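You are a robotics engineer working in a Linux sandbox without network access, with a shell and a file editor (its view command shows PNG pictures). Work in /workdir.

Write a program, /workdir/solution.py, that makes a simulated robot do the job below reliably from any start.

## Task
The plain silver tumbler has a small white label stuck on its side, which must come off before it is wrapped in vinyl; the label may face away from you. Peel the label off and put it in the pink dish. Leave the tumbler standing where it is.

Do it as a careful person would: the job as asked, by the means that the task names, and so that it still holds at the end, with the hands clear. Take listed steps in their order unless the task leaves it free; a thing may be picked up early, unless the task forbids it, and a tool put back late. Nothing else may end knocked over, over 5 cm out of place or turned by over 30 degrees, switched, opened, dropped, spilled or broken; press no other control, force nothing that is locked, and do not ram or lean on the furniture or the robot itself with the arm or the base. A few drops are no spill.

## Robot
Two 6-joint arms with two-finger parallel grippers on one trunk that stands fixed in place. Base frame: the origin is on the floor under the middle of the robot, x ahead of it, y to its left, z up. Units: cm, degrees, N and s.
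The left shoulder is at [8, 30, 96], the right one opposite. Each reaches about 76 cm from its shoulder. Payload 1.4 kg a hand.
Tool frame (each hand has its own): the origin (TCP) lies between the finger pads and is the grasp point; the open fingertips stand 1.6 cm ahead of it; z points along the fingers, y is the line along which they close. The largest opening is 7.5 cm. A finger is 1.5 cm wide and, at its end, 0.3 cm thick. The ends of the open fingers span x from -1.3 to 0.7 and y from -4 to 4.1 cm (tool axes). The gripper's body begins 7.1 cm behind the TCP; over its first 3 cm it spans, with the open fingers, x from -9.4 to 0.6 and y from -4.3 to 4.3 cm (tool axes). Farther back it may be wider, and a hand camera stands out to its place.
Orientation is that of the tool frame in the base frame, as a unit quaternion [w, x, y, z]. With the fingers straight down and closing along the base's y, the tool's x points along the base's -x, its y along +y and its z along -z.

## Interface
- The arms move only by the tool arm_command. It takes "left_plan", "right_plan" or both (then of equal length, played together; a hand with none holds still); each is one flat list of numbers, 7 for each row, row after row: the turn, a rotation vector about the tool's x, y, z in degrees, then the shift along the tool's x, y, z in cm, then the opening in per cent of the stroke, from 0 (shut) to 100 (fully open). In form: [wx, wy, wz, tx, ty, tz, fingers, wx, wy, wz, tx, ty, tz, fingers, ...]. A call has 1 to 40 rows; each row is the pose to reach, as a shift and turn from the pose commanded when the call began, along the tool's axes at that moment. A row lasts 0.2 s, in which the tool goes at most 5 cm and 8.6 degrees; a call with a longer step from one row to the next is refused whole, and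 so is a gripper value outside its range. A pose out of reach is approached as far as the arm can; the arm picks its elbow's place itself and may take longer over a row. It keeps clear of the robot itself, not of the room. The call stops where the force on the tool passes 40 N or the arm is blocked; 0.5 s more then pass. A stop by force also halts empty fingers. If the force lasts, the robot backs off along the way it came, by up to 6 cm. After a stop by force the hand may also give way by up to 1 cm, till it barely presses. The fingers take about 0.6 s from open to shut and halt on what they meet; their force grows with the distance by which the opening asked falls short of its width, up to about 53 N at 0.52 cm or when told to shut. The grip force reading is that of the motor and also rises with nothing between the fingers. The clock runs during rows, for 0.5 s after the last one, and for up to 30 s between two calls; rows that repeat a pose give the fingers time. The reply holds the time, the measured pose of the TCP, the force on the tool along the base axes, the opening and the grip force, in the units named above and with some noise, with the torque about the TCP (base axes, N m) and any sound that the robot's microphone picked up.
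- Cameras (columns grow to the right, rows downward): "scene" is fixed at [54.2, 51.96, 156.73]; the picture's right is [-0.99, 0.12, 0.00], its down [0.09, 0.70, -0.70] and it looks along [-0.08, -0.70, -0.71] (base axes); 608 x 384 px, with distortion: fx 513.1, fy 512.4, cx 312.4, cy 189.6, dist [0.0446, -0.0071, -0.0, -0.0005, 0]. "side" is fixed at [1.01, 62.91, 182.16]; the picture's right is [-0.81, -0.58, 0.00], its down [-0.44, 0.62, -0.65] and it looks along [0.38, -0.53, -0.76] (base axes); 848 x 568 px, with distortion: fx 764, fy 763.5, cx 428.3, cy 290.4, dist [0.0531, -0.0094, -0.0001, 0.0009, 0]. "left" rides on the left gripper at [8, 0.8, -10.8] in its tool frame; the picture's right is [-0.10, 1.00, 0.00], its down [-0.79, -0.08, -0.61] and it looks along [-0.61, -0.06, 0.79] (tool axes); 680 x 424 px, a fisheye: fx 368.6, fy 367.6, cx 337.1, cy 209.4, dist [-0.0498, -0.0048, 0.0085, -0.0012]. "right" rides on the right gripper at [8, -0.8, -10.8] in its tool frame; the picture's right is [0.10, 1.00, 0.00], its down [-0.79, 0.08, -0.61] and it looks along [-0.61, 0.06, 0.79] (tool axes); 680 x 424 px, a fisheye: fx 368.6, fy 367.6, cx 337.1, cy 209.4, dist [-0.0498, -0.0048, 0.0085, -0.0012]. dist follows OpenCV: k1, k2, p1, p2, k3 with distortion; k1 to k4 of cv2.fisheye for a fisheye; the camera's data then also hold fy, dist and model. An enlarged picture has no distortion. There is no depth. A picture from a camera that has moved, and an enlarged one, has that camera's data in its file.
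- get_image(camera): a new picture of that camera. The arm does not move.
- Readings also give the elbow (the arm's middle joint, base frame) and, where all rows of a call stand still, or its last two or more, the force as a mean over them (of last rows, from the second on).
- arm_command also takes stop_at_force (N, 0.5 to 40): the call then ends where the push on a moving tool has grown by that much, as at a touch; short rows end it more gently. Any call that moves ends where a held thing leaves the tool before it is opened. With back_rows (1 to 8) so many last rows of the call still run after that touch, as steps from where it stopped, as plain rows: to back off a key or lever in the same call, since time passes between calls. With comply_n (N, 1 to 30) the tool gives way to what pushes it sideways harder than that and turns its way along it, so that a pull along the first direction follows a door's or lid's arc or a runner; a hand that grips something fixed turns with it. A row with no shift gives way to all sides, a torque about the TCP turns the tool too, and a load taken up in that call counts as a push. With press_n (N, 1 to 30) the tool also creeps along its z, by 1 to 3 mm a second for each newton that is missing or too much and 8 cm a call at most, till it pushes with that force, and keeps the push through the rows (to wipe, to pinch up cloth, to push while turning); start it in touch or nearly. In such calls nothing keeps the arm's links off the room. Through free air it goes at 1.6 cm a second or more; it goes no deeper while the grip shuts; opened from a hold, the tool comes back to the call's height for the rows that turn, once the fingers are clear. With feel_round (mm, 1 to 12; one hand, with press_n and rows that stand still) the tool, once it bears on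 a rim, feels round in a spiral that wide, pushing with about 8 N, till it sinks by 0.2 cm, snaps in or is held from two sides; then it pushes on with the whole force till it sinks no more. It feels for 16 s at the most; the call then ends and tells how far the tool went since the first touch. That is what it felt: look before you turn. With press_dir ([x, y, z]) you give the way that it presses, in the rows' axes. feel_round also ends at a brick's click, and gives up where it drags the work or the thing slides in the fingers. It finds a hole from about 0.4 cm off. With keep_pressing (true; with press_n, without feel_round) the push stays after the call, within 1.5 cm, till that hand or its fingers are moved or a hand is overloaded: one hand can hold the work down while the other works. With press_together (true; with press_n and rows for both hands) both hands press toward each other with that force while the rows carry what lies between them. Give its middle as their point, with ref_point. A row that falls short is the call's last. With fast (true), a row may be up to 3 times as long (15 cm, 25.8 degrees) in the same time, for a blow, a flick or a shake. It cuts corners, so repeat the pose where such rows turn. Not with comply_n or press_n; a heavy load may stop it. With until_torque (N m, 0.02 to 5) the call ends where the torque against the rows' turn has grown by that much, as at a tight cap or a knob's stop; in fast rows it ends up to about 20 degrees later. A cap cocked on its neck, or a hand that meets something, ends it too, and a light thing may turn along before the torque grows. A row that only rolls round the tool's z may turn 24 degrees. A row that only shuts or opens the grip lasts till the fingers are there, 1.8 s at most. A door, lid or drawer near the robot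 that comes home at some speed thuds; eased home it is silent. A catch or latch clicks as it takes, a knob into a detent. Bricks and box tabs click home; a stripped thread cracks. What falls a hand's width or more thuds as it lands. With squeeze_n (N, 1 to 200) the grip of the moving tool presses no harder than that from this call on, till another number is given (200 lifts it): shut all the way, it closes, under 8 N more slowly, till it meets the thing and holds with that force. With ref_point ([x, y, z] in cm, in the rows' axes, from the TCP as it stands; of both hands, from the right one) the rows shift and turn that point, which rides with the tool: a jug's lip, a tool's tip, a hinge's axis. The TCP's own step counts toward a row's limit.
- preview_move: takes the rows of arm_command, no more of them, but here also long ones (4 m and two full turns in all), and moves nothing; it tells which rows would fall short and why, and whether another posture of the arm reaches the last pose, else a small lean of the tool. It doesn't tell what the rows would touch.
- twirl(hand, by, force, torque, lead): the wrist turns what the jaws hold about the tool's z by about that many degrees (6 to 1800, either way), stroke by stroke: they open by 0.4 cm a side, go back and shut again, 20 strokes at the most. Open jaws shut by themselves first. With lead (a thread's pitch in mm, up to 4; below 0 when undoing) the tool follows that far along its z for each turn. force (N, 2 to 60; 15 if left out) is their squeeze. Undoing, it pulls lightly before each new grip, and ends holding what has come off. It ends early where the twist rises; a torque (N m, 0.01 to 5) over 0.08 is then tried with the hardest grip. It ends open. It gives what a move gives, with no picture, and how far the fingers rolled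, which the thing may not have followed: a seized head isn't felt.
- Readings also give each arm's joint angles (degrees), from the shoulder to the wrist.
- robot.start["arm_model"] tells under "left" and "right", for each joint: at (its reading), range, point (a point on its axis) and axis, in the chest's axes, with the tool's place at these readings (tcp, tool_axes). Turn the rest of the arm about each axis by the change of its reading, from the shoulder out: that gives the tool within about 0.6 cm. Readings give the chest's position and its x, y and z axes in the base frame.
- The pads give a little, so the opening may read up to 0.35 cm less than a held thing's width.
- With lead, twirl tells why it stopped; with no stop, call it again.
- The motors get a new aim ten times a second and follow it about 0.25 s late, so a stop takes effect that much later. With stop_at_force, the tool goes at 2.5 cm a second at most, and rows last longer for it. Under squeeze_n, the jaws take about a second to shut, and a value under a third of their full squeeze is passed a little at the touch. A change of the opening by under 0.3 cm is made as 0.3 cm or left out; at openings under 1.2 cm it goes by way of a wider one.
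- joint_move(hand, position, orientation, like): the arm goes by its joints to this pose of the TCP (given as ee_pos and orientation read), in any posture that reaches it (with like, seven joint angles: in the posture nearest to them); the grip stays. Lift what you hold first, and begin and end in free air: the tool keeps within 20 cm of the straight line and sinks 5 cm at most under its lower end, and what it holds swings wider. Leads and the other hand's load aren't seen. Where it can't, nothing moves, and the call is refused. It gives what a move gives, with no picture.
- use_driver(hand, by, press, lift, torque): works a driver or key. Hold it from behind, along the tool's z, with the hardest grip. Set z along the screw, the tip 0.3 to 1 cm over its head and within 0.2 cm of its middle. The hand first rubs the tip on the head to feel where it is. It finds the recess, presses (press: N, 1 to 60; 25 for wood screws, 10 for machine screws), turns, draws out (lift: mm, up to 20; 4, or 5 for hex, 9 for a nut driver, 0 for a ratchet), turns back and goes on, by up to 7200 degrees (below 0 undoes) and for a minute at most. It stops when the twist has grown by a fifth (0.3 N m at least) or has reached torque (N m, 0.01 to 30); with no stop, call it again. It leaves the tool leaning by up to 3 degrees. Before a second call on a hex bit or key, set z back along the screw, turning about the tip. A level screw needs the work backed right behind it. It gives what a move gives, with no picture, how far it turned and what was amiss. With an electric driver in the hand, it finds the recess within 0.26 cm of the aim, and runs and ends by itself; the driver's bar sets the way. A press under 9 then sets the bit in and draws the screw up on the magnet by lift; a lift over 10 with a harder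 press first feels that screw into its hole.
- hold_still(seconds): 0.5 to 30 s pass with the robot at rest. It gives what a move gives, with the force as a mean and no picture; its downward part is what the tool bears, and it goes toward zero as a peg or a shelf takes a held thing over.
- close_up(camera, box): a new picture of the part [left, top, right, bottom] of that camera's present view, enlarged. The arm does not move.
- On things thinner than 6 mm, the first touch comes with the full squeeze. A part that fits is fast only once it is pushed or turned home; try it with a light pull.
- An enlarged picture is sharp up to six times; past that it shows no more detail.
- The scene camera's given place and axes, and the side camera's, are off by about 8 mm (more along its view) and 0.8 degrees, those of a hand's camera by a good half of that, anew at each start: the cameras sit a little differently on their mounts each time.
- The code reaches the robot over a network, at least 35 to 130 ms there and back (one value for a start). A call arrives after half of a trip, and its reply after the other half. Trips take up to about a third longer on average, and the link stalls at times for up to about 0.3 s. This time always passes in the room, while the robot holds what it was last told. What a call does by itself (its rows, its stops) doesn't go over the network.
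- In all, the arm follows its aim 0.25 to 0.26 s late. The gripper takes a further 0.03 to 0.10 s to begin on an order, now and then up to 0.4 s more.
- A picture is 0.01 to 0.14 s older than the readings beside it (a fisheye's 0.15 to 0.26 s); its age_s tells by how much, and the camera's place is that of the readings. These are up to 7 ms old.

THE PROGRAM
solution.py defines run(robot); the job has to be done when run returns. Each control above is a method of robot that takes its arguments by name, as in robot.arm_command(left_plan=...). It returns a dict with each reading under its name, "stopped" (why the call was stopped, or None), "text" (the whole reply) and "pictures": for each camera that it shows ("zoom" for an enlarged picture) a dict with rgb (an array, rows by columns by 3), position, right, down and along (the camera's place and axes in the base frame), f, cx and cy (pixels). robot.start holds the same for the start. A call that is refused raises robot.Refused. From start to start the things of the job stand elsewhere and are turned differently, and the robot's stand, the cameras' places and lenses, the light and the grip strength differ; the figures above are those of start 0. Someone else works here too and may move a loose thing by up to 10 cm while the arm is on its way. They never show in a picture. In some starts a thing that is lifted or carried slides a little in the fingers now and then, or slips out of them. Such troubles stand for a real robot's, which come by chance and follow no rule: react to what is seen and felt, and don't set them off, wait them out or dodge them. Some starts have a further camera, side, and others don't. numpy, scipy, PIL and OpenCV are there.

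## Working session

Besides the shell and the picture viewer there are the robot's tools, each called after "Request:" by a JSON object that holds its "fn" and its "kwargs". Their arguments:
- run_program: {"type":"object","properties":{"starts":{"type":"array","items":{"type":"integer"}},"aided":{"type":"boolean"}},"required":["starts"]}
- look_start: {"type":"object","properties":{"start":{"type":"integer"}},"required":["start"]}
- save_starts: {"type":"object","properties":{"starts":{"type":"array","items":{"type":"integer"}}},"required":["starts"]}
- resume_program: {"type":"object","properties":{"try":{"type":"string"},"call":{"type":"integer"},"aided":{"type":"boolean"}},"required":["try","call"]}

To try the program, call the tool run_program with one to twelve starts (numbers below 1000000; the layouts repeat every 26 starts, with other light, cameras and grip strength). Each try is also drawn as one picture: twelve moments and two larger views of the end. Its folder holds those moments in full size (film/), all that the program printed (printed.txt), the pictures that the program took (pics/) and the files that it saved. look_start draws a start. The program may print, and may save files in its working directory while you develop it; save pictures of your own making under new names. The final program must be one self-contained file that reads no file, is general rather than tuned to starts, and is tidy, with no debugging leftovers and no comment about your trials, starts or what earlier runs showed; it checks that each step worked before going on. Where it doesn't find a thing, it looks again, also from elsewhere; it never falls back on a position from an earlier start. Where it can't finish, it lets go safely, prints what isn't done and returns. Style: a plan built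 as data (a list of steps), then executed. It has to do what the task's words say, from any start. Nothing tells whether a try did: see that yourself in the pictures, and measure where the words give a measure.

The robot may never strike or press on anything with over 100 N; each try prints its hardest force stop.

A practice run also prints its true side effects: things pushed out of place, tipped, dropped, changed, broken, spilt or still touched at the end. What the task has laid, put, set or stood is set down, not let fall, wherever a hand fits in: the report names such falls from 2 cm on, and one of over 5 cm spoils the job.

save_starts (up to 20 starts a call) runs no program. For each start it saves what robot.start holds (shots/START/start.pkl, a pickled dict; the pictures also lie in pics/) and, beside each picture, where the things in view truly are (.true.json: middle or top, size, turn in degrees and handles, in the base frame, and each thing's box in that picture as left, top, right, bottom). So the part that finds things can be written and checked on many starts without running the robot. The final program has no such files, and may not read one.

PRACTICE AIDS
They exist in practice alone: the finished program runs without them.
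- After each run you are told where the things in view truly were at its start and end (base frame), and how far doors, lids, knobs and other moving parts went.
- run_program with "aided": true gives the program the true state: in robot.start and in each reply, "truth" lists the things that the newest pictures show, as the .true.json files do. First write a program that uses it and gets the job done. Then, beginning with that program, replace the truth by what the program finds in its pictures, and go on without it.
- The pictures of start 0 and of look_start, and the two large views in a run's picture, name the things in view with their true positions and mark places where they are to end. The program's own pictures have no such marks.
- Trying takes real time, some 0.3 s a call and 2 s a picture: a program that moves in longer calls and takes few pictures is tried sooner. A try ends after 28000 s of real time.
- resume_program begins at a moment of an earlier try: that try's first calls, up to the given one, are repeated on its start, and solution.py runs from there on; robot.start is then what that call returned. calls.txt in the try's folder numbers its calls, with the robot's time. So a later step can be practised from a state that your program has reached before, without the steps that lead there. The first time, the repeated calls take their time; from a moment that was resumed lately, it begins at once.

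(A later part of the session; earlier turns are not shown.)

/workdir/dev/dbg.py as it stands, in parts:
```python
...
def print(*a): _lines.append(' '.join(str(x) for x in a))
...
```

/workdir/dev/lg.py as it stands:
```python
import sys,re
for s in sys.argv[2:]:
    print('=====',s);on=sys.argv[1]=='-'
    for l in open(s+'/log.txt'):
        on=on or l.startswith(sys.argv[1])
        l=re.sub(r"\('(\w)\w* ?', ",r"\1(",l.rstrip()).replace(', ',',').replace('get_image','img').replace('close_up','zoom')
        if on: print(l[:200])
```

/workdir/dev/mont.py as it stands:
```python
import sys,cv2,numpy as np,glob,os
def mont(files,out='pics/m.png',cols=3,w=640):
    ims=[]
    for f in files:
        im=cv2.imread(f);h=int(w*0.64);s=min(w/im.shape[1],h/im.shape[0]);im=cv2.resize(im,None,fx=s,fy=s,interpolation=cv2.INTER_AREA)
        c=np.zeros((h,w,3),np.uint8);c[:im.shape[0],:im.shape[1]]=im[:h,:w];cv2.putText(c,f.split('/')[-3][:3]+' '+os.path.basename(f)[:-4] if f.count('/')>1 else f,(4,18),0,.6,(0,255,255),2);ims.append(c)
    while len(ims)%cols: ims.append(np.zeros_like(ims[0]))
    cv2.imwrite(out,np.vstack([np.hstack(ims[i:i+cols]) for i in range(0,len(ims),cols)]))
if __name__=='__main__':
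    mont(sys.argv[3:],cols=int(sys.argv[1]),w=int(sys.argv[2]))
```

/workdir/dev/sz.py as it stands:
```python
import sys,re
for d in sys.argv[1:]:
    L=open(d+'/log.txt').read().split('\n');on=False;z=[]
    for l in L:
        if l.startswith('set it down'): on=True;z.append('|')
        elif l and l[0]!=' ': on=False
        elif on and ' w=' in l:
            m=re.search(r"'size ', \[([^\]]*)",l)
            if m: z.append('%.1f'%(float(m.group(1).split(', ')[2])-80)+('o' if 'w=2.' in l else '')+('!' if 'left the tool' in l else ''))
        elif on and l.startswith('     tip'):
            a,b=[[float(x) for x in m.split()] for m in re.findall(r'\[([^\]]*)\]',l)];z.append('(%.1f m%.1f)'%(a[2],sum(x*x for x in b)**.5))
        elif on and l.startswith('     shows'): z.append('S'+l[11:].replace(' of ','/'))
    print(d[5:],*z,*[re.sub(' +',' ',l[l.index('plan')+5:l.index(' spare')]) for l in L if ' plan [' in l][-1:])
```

View /workdir/pics/m.png

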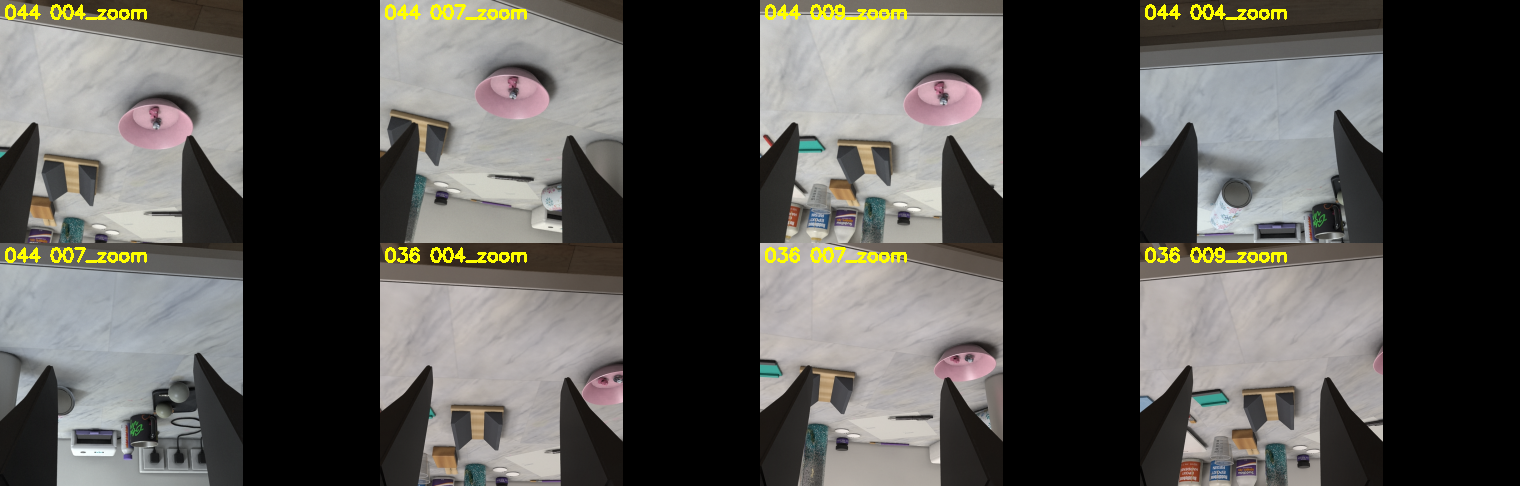

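Request:
{"fn": "run_program", "kwargs": {"starts": [1051,1052,1053,1054,1055,1056,1057,1058,1059,1060,1061,1062]}}

```text
start 1051: the program ran to its end; ended at 81 s after 47 calls; force stops 0; side effects: none; picture: runs/045_start1051/film.png
truly, at the start (base frame, cm): size label middle [73.3, 0.0, 95.0], turned -90.0 degrees; scrap dish middle [58.7, -8.5, 81.5], turned -152.0 degrees; vinyl wad middle [57.4, -9.2, 81.1], turned -152.0 degrees; vinyl wad middle [59.7, -8.0, 81.0], turned -152.0 degrees
truly, at the end (base frame, cm): size label middle [58.4, -6.7, 80.4], turned 136.0 degrees; scrap dish middle [58.7, -8.5, 81.5], turned -152.0 degrees; vinyl wad middle [57.4, -9.2, 81.1], turned -152.0 degrees; vinyl wad middle [59.7, -8.0, 81.0], turned -152.0 degrees
truly, parts that move: weeding pen button slides from 0 (shut) to 5 (open) mm: -0 at the start, -0 to -0 on the way, -0 at the end

start 1052: the program ran to its end; ended at 84 s after 47 calls; force stops 0; side effects: none; picture: runs/045_start1052/film.png
truly, at the start (base frame, cm): size label middle [73.3, 5.0, 95.0], turned -90.0 degrees; scrap dish middle [60.6, -19.1, 81.5], turned -44.0 degrees; vinyl wad middle [59.9, -18.3, 81.0], turned -44.0 degrees; vinyl wad middle [61.7, -20.1, 81.1], turned -44.0 degrees; blank tumbler middle [77.0, 5.0, 90.2], turned -180.0 degrees
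truly, at the end (base frame, cm): size label middle [59.0, -19.6, 80.4], turned -117.0 degrees; scrap dish middle [60.6, -19.1, 81.5], turned -44.0 degrees; vinyl wad middle [59.9, -18.1, 81.0], turned -44.0 degrees; vinyl wad middle [61.7, -20.1, 81.1], turned -44.0 degrees
truly, parts that move: weeding pen button slides from 0 (shut) to 5 (open) mm: -0 at the start, -0 to -0 on the way, -0 at the end

start 1053: the program ran to its end; ended at 76 s after 47 calls; force stops 0; side effects: none; picture: runs/045_start1053/film.png
truly, at the start (base frame, cm): size label middle [73.3, 5.0, 95.0], turned -90.0 degrees; scrap dish middle [69.3, -18.9, 81.5], turned -75.0 degrees; vinyl wad middle [69.7, -20.3, 81.1], turned -75.0 degrees; vinyl wad middle [69.1, -17.8, 81.0], turned -75.0 degrees; blank tumbler middle [77.0, 5.0, 90.2], turned -180.0 degrees
truly, at the end (base frame, cm): size label middle [68.1, -20.3, 80.4], turned 11.0 degrees; scrap dish middle [69.3, -19.0, 81.5], turned -75.0 degrees; vinyl wad middle [69.7, -20.4, 81.1], turned -75.0 degrees; vinyl wad middle [69.1, -17.9, 81.0], turned -75.0 degrees
truly, parts that move: weeding pen button slides from 0 (shut) to 5 (open) mm: -0 at the start, -0 to -0 on the way, -0 at the end

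start 1054: the program ran to its end; ended at 84 s after 48 calls; force stops 0; side effects: size label was let fall 3 cm into its place; picture: runs/045_start1054/film.png
truly, at the start (base frame, cm): size label middle [73.3, 5.0, 95.0], turned -90.0 degrees; scrap dish middle [79.7, -12.1, 81.5], turned 161.0 degrees; vinyl wad middle [78.3, -11.6, 81.1], turned 161.0 degrees; blank tumbler middle [77.0, 5.0, 90.2], turned -180.0 degrees
truly, at the end (base frame, cm): size label middle [79.7, -11.8, 80.9], turned -179.0 degrees; scrap dish middle [79.8, -12.1, 81.5], turned 161.0 degrees
truly, parts that move: weeding pen button slides from 0 (shut) to 5 (open) mm: -0 at the start, -0 to -0 on the way, -0 at the end

start 1055: the program ran to its end; ended at 78 s after 47 calls; force stops 0; side effects: none; picture: runs/045_start1055/film.png
truly, at the start (base frame, cm): size label middle [68.3, 10.0, 95.0], turned -90.0 degrees; scrap dish middle [65.1, -7.5, 81.5], turned -147.0 degrees; vinyl wad middle [63.9, -8.3, 81.1], turned -147.0 degrees; vinyl wad middle [66.1, -7.0, 81.0], turned -147.0 degrees; blank tumbler middle [72.0, 10.0, 90.2], turned -180.0 degrees; vinyl squeegee middle [79.0, -40.1, 80.5], turned -82.0 degrees
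truly, at the end (base frame, cm): size label middle [63.9, -7.6, 81.6], turned 141.0 degrees; scrap dish middle [64.6, -7.2, 81.5], turned -146.0 degrees; vinyl wad middle [63.6, -8.3, 81.1], turned -147.0 degrees; vinyl wad middle [65.4, -6.5, 81.0], turned -146.0 degrees; blank tumbler middle [72.0, 10.0, 90.2], turned -180.0 degrees; vinyl squeegee middle [79.0, -40.1, 80.5], turned -82.0 degrees
truly, parts that move: weeding pen button slides from 0 (shut) to 5 (open) mm: -0 at the start, -0 to -0 on the way, -0 at the end

start 1056: the program ran to its end; ended at 81 s after 47 calls; force stops 0; side effects: none; picture: runs/045_start1056/film.png
truly, at the start (base frame, cm): size label middle [68.3, 5.0, 95.0], turned -90.0 degrees; scrap dish middle [64.9, -8.4, 81.5], turned -70.0 degrees; vinyl wad middle [65.4, -9.8, 81.1], turned -70.0 degrees; vinyl wad middle [64.6, -7.3, 81.0], turned -70.0 degrees; blank tumbler middle [72.0, 5.0, 90.2], turned -180.0 degrees; resin ball middle [80.2, 42.9, 82.3], turned -90.0 degrees; vinyl squeegee middle [79.0, -45.1, 80.5], turned -82.0 degrees
truly, at the end (base frame, cm): size label middle [63.0, -8.1, 80.4], turned -146.0 degrees; scrap dish middle [64.9, -8.4, 81.5], turned -70.0 degrees; vinyl wad middle [65.4, -9.8, 81.1], turned -70.0 degrees; vinyl wad middle [64.6, -7.3, 81.0], turned -70.0 degrees; blank tumbler middle [72.1, 5.0, 90.2], turned -180.0 degrees; resin ball middle [80.2, 42.9, 82.3], turned -90.0 degrees
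truly, parts that move: weeding pen button slides from 0 (shut) to 5 (open) mm: -0 at the start, -0 to -0 on the way, -0 at the end

start 1057: the program ran to its end; ended at 78 s after 47 calls; force stops 0; side effects: none; picture: runs/045_start1057/film.png
truly, at the start (base frame, cm): size label middle [63.3, 5.0, 95.0], turned -90.0 degrees; scrap dish middle [56.1, -10.8, 81.5], turned -122.0 degrees; vinyl wad middle [55.3, -12.1, 81.1], turned -122.0 degrees; vinyl wad middle [56.7, -9.9, 81.0], turned -122.0 degrees; blank tumbler middle [67.0, 5.0, 90.2], turned -180.0 degrees; resin ball middle [75.2, 42.9, 82.3], turned -90.0 degrees; vinyl squeegee middle [74.0, -45.1, 80.5], turned -82.0 degrees; tumbler cradle middle [79.5, -32.0, 82.1], turned -90.0 degrees; vinyl overhang middle [79.2, 15.1, 83.6], its own corners [[78.7, 15.2, 80.0], [78.7, 15.2, 80.0], [79.6, 14.9, 80.0], [79.6, 14.9, 80.0]], 39% lying open; eye bolt middle [80.0, 43.4, 80.8], turned 100.0 degrees
truly, at the end (base frame, cm): size label middle [55.4, -9.9, 81.0], turned -42.0 degrees; scrap dish middle [56.1, -10.8, 81.5], turned -122.0 degrees; vinyl wad middle [55.3, -12.1, 81.1], turned -122.0 degrees; vinyl wad middle [56.7, -9.9, 81.0], turned -122.0 degrees; blank tumbler middle [67.1, 5.0, 90.2], turned -179.0 degrees; vinyl squeegee middle [74.0, -45.1, 80.5], turned -82.0 degrees; tumbler cradle middle [79.5, -32.0, 82.1], turned -90.0 degrees; resin ball middle [75.2, 42.9, 82.3], turned -90.0 degrees
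truly, parts that move: weeding pen button slides from 0 (shut) to 5 (open) mm: -0 at the start, -0 to -0 on the way, -0 at the end

start 1058: the program ran to its end; ended at 111 s after 65 calls; force stops 0; side effects: none; picture: runs/045_start1058/film.png
truly, at the start (base frame, cm): size label middle [68.3, 5.0, 95.0], turned -90.0 degrees; scrap dish middle [71.8, -10.5, 81.5], turned -165.0 degrees; vinyl wad middle [70.4, -10.9, 81.1], turned -165.0 degrees; vinyl wad middle [72.9, -10.3, 81.0], turned -165.0 degrees; blank tumbler middle [72.0, 5.0, 90.2], turned -180.0 degrees; vinyl squeegee middle [79.0, -45.1, 80.5], turned -82.0 degrees; resin ball middle [80.2, 42.9, 82.3], turned -90.0 degrees
truly, at the end (base frame, cm): size label middle [71.6, -8.4, 80.4], turned 146.0 degrees; scrap dish middle [71.7, -10.3, 81.5], turned -165.0 degrees; vinyl wad middle [70.3, -10.7, 81.1], turned -165.0 degrees; vinyl wad middle [72.8, -10.1, 81.0], turned -165.0 degrees; blank tumbler middle [72.0, 5.1, 90.2], turned 179.0 degrees
truly, parts that move: weeding pen button slides from 0 (shut) to 5 (open) mm: -0 at the start, -0 to -0 on the way, -0 at the end
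  trouble: the dish is not where it was

start 1059: the program ran to its end; ended at 77 s after 47 calls; force stops 0; side effects: none; picture: runs/045_start1059/film.png
truly, at the start (base frame, cm): size label middle [68.3, 10.0, 95.0], turned -90.0 degrees; scrap dish middle [54.2, 0.8, 81.5], turned 86.0 degrees; vinyl wad middle [54.3, 2.3, 81.1], turned 86.0 degrees; vinyl wad middle [54.1, -0.3, 81.0], turned 86.0 degrees; blank tumbler middle [72.0, 10.0, 90.2], turned -180.0 degrees; vinyl squeegee middle [79.0, -40.1, 80.5], turned -82.0 degrees; resin ball middle [80.2, 47.9, 82.3], turned -90.0 degrees
truly, at the end (base frame, cm): size label middle [52.2, 0.2, 80.4], turned -20.0 degrees; scrap dish middle [54.1, 0.9, 81.5], turned 87.0 degrees; vinyl wad middle [54.1, 2.4, 81.1], turned 87.0 degrees; vinyl wad middle [54.0, -0.2, 81.0], turned 87.0 degrees; blank tumbler middle [72.1, 10.1, 90.2], turned 179.0 degrees; resin ball middle [80.2, 47.9, 82.3], turned -90.0 degrees; vinyl squeegee middle [79.0, -40.1, 80.5], turned -82.0 degrees
truly, parts that move: weeding pen button slides from 0 (shut) to 5 (open) mm: -0 at the start, -0 to -0 on the way, -0 at the end
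  trouble: stopped in row 4 (right hand): the held thing left the tool; the commanded pose is now the measured

start 1060: the program ran to its end; ended at 87 s after 49 calls; force stops 0; side effects: none; picture: runs/045_start1060/film.png
truly, at the start (base frame, cm): size label middle [63.3, 5.0, 95.0], turned -90.0 degrees; scrap dish middle [69.2, -12.1, 81.5], turned 58.0 degrees; vinyl wad middle [68.6, -13.0, 81.0], turned 58.0 degrees; vinyl wad middle [70.0, -10.8, 81.1], turned 58.0 degrees; blank tumbler middle [67.0, 5.0, 90.2], turned -180.0 degrees; resin ball middle [75.2, 42.9, 82.3], turned -90.0 degrees; vinyl squeegee middle [74.0, -45.1, 80.5], turned -82.0 degrees; tumbler cradle middle [79.5, -32.0, 82.1], turned -90.0 degrees; vinyl overhang middle [79.2, 15.1, 83.6], its own corners [[78.7, 15.2, 80.0], [78.7, 15.2, 80.0], [79.6, 14.9, 80.0], [79.6, 14.9, 80.0]], 39% lying open; eye bolt middle [80.0, 43.4, 80.8], turned 100.0 degrees
truly, at the end (base frame, cm): size label middle [68.6, -10.7, 81.1], turned -149.0 degrees; scrap dish middle [69.2, -12.1, 81.5], turned 58.0 degrees; blank tumbler middle [67.0, 5.0, 90.2], turned 180.0 degrees; resin ball middle [75.2, 42.9, 82.3], turned -90.0 degrees; vinyl wad middle [68.6, -13.0, 81.0], turned 58.0 degrees; vinyl wad middle [70.0, -10.8, 81.1], turned 58.0 degrees; vinyl overhang middle [79.2, 15.1, 83.6], its own corners [[78.7, 15.2, 80.0], [78.7, 15.2, 80.0], [79.6, 14.9, 80.0], [79.6, 14.9, 80.0]], 39% lying open; vinyl squeegee middle [74.0, -45.1, 80.5], turned -82.0 degrees; eye bolt middle [80.0, 43.4, 80.8], turned 100.0 degrees; tumbler cradle middle [79.5, -32.0, 82.1], turned -90.0 degrees
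truly, parts that move: weeding pen button slides from 0 (shut) to 5 (open) mm: -0 at the start, -0 to -0 on the way, -0 at the end

start 1061: the program ran to its end; ended at 81 s after 47 calls; force stops 0; side effects: none; picture: runs/045_start1061/film.png
truly, at the start (base frame, cm): size label middle [68.3, 5.0, 95.0], turned -90.0 degrees; scrap dish middle [64.6, -19.3, 81.5], turned -37.0 degrees; vinyl wad middle [63.8, -18.6, 81.0], turned -37.0 degrees; vinyl wad middle [65.8, -20.2, 81.1], turned -37.0 degrees; blank tumbler middle [72.0, 5.0, 90.2], turned -180.0 degrees; vinyl squeegee middle [79.0, -45.1, 80.5], turned -82.0 degrees; resin ball middle [80.2, 42.9, 82.3], turned -90.0 degrees
truly, at the end (base frame, cm): size label middle [64.0, -20.9, 80.4], turned -126.0 degrees; scrap dish middle [64.6, -19.3, 81.5], turned -37.0 degrees; vinyl wad middle [63.8, -18.6, 81.0], turned -37.0 degrees; vinyl wad middle [65.8, -20.2, 81.1], turned -37.0 degrees; blank tumbler middle [72.0, 5.0, 90.2], turned 180.0 degrees; resin ball middle [80.2, 42.9, 82.3], turned -90.0 degrees
truly, parts that move: weeding pen button slides from 0 (shut) to 5 (open) mm: -0 at the start, -0 to -0 on the way, -0 at the end

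start 1062: the program ran to its end; ended at 80 s after 49 calls; force stops 0; side effects: none; picture: runs/045_start1062/film.png
truly, at the start (base frame, cm): size label middle [68.3, 0.0, 95.0], turned -90.0 degrees; scrap dish middle [62.8, -14.0, 81.5], turned 29.0 degrees; vinyl wad middle [61.8, -14.5, 81.0], turned 29.0 degrees; vinyl wad middle [64.1, -13.2, 81.1], turned 29.0 degrees; resin ball middle [80.2, 37.9, 82.3], turned -90.0 degrees; blank tumbler middle [72.0, 0.0, 90.2], turned -180.0 degrees; vinyl squeegee middle [79.0, -50.1, 80.5], turned -82.0 degrees
truly, at the end (base frame, cm): size label middle [61.3, -13.2, 81.0], turned -20.0 degrees; scrap dish middle [62.8, -14.0, 81.5], turned 29.0 degrees; vinyl wad middle [61.8, -14.5, 81.0], turned 29.0 degrees; vinyl wad middle [64.1, -13.2, 81.1], turned 29.0 degrees; resin ball middle [80.2, 37.9, 82.3], turned -90.0 degrees; blank tumbler middle [72.0, 0.0, 90.2], turned -180.0 degrees
```

```bash
cd /workdir && python3 dev/lg.py 'carry' runs/045_start1058 | cut -c1-150 | grep -v glide | head -44; python3 dev/lg.py 'set it' runs/045_start1059 | cut -c1-110 | grep -v glide | head -14; grep -c shows runs/04[45]_*/log.txt | grep -v ':0' | tr '\n' ' '; grep -h shows runs/04[45]_*/log.txt | tr -s ' \n' ' '; A=($(ls runs/045_start1058/pics/*right.png)); echo ${A[@]##*/}; python3 dev/mont.py 3 500 ${A[@]:2:3}
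```

```text
===== runs/045_start1058
carry it to the dish
  #28 t=48.0 right [64.68,-9.92,94.06] w=1.56  []
     dish [ 71.77 -11.22  81.  ] tilt [-1.94 -1.7 ] tip [-5.11  0.99 13.42] pitch -4 low 8.14 plan [-2.8  0. ] [0.7 2.1] [ 2. 42. 75.] spare 4.1
set it down in the dish
  #30 t=51.2 right [66.09,-11.04,88.36] w=1.56  []
     tip [-4.01 -0.01  7.43] moved [ 0.15  0.1  -0.01]
  #32 t=53.6 right [67.31,-11.01,85.98] w=1.56  []
  #33 t=55.4 right [68.54,-10.33,86.17] w=1.56  []
     tip [-0.45 -1.14  4.63] moved [-1.26  1.9   0.03]
  #35 t=57.8 right [68.63,-7.81,85.62] w=1.56  []
     shows 12 of 17
     tip [-0.51  1.38  3.88] moved [0. 0. 0.]
  #37 t=59.8 right [70.03,-7.17,84.95] w=1.56  []
     shows 8 of 15
  trouble: the dish is not where it was
  #39 t=63.2 right [69.99,-7.21,90.61] w=1.56  []
carry it to the dish
  #40 t=69.4 right [52.99,-22.66,105.78] w=1.56  []
  #42 t=73.2 left [39.82,29.56,105.01] w=7.5  []
  #46 t=78.5 right [63.49,-11.4,94.18] w=1.56  []
     dish [ 71.56 -10.55  80.98] tilt [-2.1  -1.68] tip [-6.08 -1.2  13.43] pitch -1 low 6.77 plan [-2.8  0. ] [0.7 2.1] [ 1. 42. 75.] spare 5.1
set it down in the dish
  #48 t=82.0 right [65.9,-10.41,88.5] w=1.56  []
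     tip [-4.14  0.11  7.58] moved [ 0.31 -0.1   0.01]
  #50 t=84.3 right [67.35,-10.59,86.04] w=1.56  []
  #51 t=86.0 right [68.5,-9.75,86.32] w=1.56  []
     tip [-1.72  0.7   4.89] moved [0.03 0.16 0.03]
  #53 t=87.9 right [69.92,-9.18,85.68] w=1.56  []
     tip [-0.37  1.39  4.22] moved [-0.08 -0.11 -0.28]
  #55 t=90.0 right [71.14,-8.47,84.65] w=1.56  []
     tip [0.57 2.2  2.92] moved [ 0.04 -0.08  0.  ]
  #57 t=91.4 right [71.39,-8.54,84.33] w=1.56  []
  #58 t=93.4 right [71.45,-8.6,84.37] w=2.16  []
  #59 t=95.9 right [71.36,-8.68,88.0] w=2.16  []
see that it lies in the dish
  #60 t=104.4 right [70.58,-11.34,96.45] w=2.16  []
     dish [72.31 -9.61 80.95] tilt [ 0.43 -2.99] tip [ 0.38 -1.35 14.69] pitch 34 low 3.41 plan [-2.8  0. ] [0.7 2.1] [ 1. 42. 75.] spare 5.0
     white 4.08
take the hand away
  #63 t=110.4 right [40.13,-30.26,100.27] w=2.16  []
see that the tumbler stands
Done: the label lies in the pink dish and the tumbler stands where it was.
===== runs/045_start1059
set it down in the dish
  #30 t=51.5 right [48.6,1.47,88.28] w=1.54  []
     tip [-4.06 -0.17  7.42] moved [ 0.19  0.08 -0.09]
  #32 t=53.8 right [49.97,1.49,85.84] w=1.54  []
  #33 t=55.8 right [50.67,1.26,85.87] w=1.54  []
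     tip [-2.51 -0.67  4.67] moved [ 0.34  0.39 -0.3 ]
  #35 t=57.9 right [51.78,1.34,84.99] w=1.54  []
     tip [-1.48 -0.46  3.52] moved [-0.2  -0.11 -0.15]
  #37 t=59.9 right [52.83,0.93,84.15] w=1.54  []
     tip [-0.84 -0.82  2.61] moved [ 0.03 -0.03 -0.25]
  #39 t=62.0 right [52.94,0.94,83.34] w=0.0 stopped in row 4 (right hand): the held thing left the tool; the c
  trouble: stopped in row 4 (right hand): the held thing left the tool; the commanded pose is now the measured
  #40 t=64.0 right [53.03,0.96,83.41] w=3.0  []
runs/045_start1058/log.txt:2  shows 12 of 17 shows 8 of 15 000_right.png 010_right.png 037_right.png 039_right.png 043_right.png 045_right.png 048_right.png 052_right.png 059_right.png 061_right.png 065_right.png 067_right.png 070_right.png 077_right.png
```

View /workdir/pics/m.png

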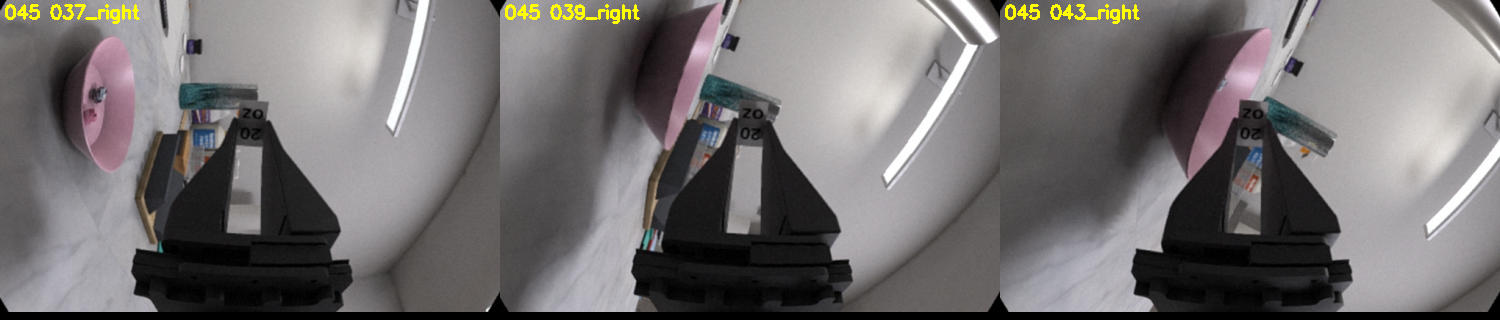

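```bash
cd /workdir && python3 dev/sz.py runs/044_* runs/045_* | sed 's/\[.*\] \[/[/; s/start//' | cut -c1-130
```

```text
044_1040 | (7.2 m0.4) (4.1 m0.3) (3.4 m0.2) (2.1 m0.4) [-26. 60. 75.]
044_1041 | (7.3 m0.4) (4.5 m0.2) (3.4 m0.3) (2.2 m0.3) [-8. 60. 75.]
044_1042 | (7.1 m0.3) (4.3 m0.3) (4.2 m0.2) (4.6 m0.1) [ 29. 36. -75.]
044_1043 | (7.5 m0.3) (4.8 m0.7) (3.2 m0.7) (2.3 m0.6) [-23. 60. -75.]
044_1044 | (7.2 m0.5) (4.8 m0.2) (5.4 m0.5) (3.9 m0.3) [ 2. 36. 75.]
044_1045 | (7.4 m0.3) (4.6 m0.2) (4.4 m0.3) (2.7 m0.1) [-19. 51. -75.]
044_1046 | (7.3 m0.5) (4.2 m0.4) (3.3 m0.5) (2.4 m0.5) [-10. 54. -75.]
044_1047 | (7.4 m0.2) (4.4 m0.1) (4.0 m0.2) (2.4 m0.5) [-49. 51. 75.]
044_1048 | (7.2 m0.6) (4.6 m0.2) (5.0 m0.4) (3.5 m0.1) [ 26. 39. -75.]
044_1049 | (7.4 m0.5) (4.7 m0.3) (4.2 m0.1) (3.4 m0.2) [ 27. 39. -75.]
044_1050 | (7.4 m0.5) (4.3 m0.2) (3.5 m0.4) (2.2 m0.3) [-21. 60. -75.]
044_1051
045_1051 | (7.5 m0.2) (4.6 m0.6) (4.2 m0.5) (3.0 m0.4) [-38. 54. 75.]
045_1052 | (7.4 m0.4) (4.2 m0.5) (3.4 m0.2) (2.1 m0.3) [42. 60. 75.]
045_1053 | (7.4 m0.2) (4.5 m0.4) (3.6 m0.5) (2.6 m0.3) [ 11. 57. -75.]
045_1054 | (7.3 m0.5) (4.8 m0.7) (4.8 m0.5) (4.9 m0.6) [-1. 27. 90.]
045_1055 | (7.2 m0.5) (4.3 m0.4) (3.8 m0.4) (4.8 m2.5) [-47. 39. 75.]
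045_1056 | (7.2 m0.3) (4.4 m0.5) (3.5 m0.3) (2.0 m0.4) [19. 57. 75.]
045_1057 | (7.6 m0.2) (4.6 m0.3) (3.6 m0.4) (2.5 m0.2) [-40. 54. -75.]
045_1058 | (7.4 m0.2) (4.6 m2.3) S12/17 (3.9 m0.0) S8/15 | (7.6 m0.3) (4.9 m0.2) (4.2 m0.3) (2.9 m0.1) [ 1. 42. 75.]
045_1059 | (7.4 m0.2) (4.7 m0.6) (3.5 m0.3) (2.6 m0.3) [ 3. 60. -90.]
045_1060 | (7.3 m0.2) (4.4 m0.6) (4.3 m0.2) (2.5 m0.1) [16. 48. 75.]
045_1061 | (7.3 m0.5) (4.5 m0.3) (3.9 m0.4) (2.7 m0.2) [41. 54. 75.]
045_1062 | (7.5 m0.2) (4.2 m0.3) (3.3 m0.2) (2.4 m0.3) [ 1. 60. -75.]
```

```bash
cd /workdir && python3 dev/lg.py 'carry' runs/045_start1055 | cut -c1-150 | head -26; python3 - <<'EOF'
import numpy as np,glob
np.set_printoptions(precision=0,suppress=True,linewidth=200,sign=' ')
for d in sorted(glob.glob('runs/04[345]_*')):
    J=np.load(d+'/joints.npy')
    if len(J)>25: print(d[5:].replace('start',''),'L' if J[-3,0] else 'R',J[-10:-2,2:].reshape(-1,4,6)[:,3,2],end=' | ')
EOF
```

```text
===== runs/045_start1055
carry it to the dish
  #28 t=51.1 left [60.31,-1.28,91.04] w=1.56  []
     dish [66.09 -8.27 76.78] tilt [1.85 4.94] tip [-5.81  6.35 13.61] pitch -5 low 8.12 plan [-2.1  2.1] [-0.7  0. ] [-47.  39.  75.] spare 6.5
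set it down in the dish
  #30 t=55.0 left [62.79,-4.63,84.98] w=1.56  []
     glide miss [-0.05 -0.04  0.01] [-0.04 -0.22 -0.03]
     tip [-2.95  2.92  7.24] moved [ 0.17 -0.15  0.41]
  #32 t=57.2 left [63.39,-5.32,82.69] w=1.56  []
     glide miss [-0.08  0.07 -0.1 ] [-0.   -0.05 -0.07]
  #33 t=58.9 left [63.98,-6.1,82.72] w=1.56  []
     glide miss [-0.01  0.05 -0.2 ] [ 0.31  0.23 -0.18]
     tip [-1.48  1.29  4.35] moved [-0.12  0.15  0.39]
  #35 t=60.8 left [64.37,-6.67,82.56] w=1.56  []
     glide miss [-0.03  0.12 -0.31] [ 0.49  0.13 -0.02]
     tip [-0.85  0.57  3.8 ] moved [-0.31  0.24  0.2 ]
  #37 t=62.6 left [64.58,-7.15,81.72] w=1.56  []
     glide miss [-0.06  0.22 -0.77] [ 1.04  0.3  -0.17]
     tip [ 0.41 -0.63  4.8 ] moved [-1.29  0.9  -1.92]
  #39 t=64.7 left [63.63,-6.57,81.36] w=1.56  []
     glide miss [ 0.35 -0.14  1.26] [-2.02 -0.3   0.55]
  #40 t=66.4 left [63.72,-6.66,81.74] w=2.16  []
  #41 t=69.0 left [63.56,-6.72,85.45] w=2.16  []
     glide miss [-0.17 -0.06 -0.29] [ 0.2  -0.09 -0.17]
see that it lies in the dish
  #42 t=71.2 left [63.42,-6.23,95.57] w=2.16  []
045_1058 R [ 89.  83.  76.  62.  38.  38.  37.  33.] | 
```

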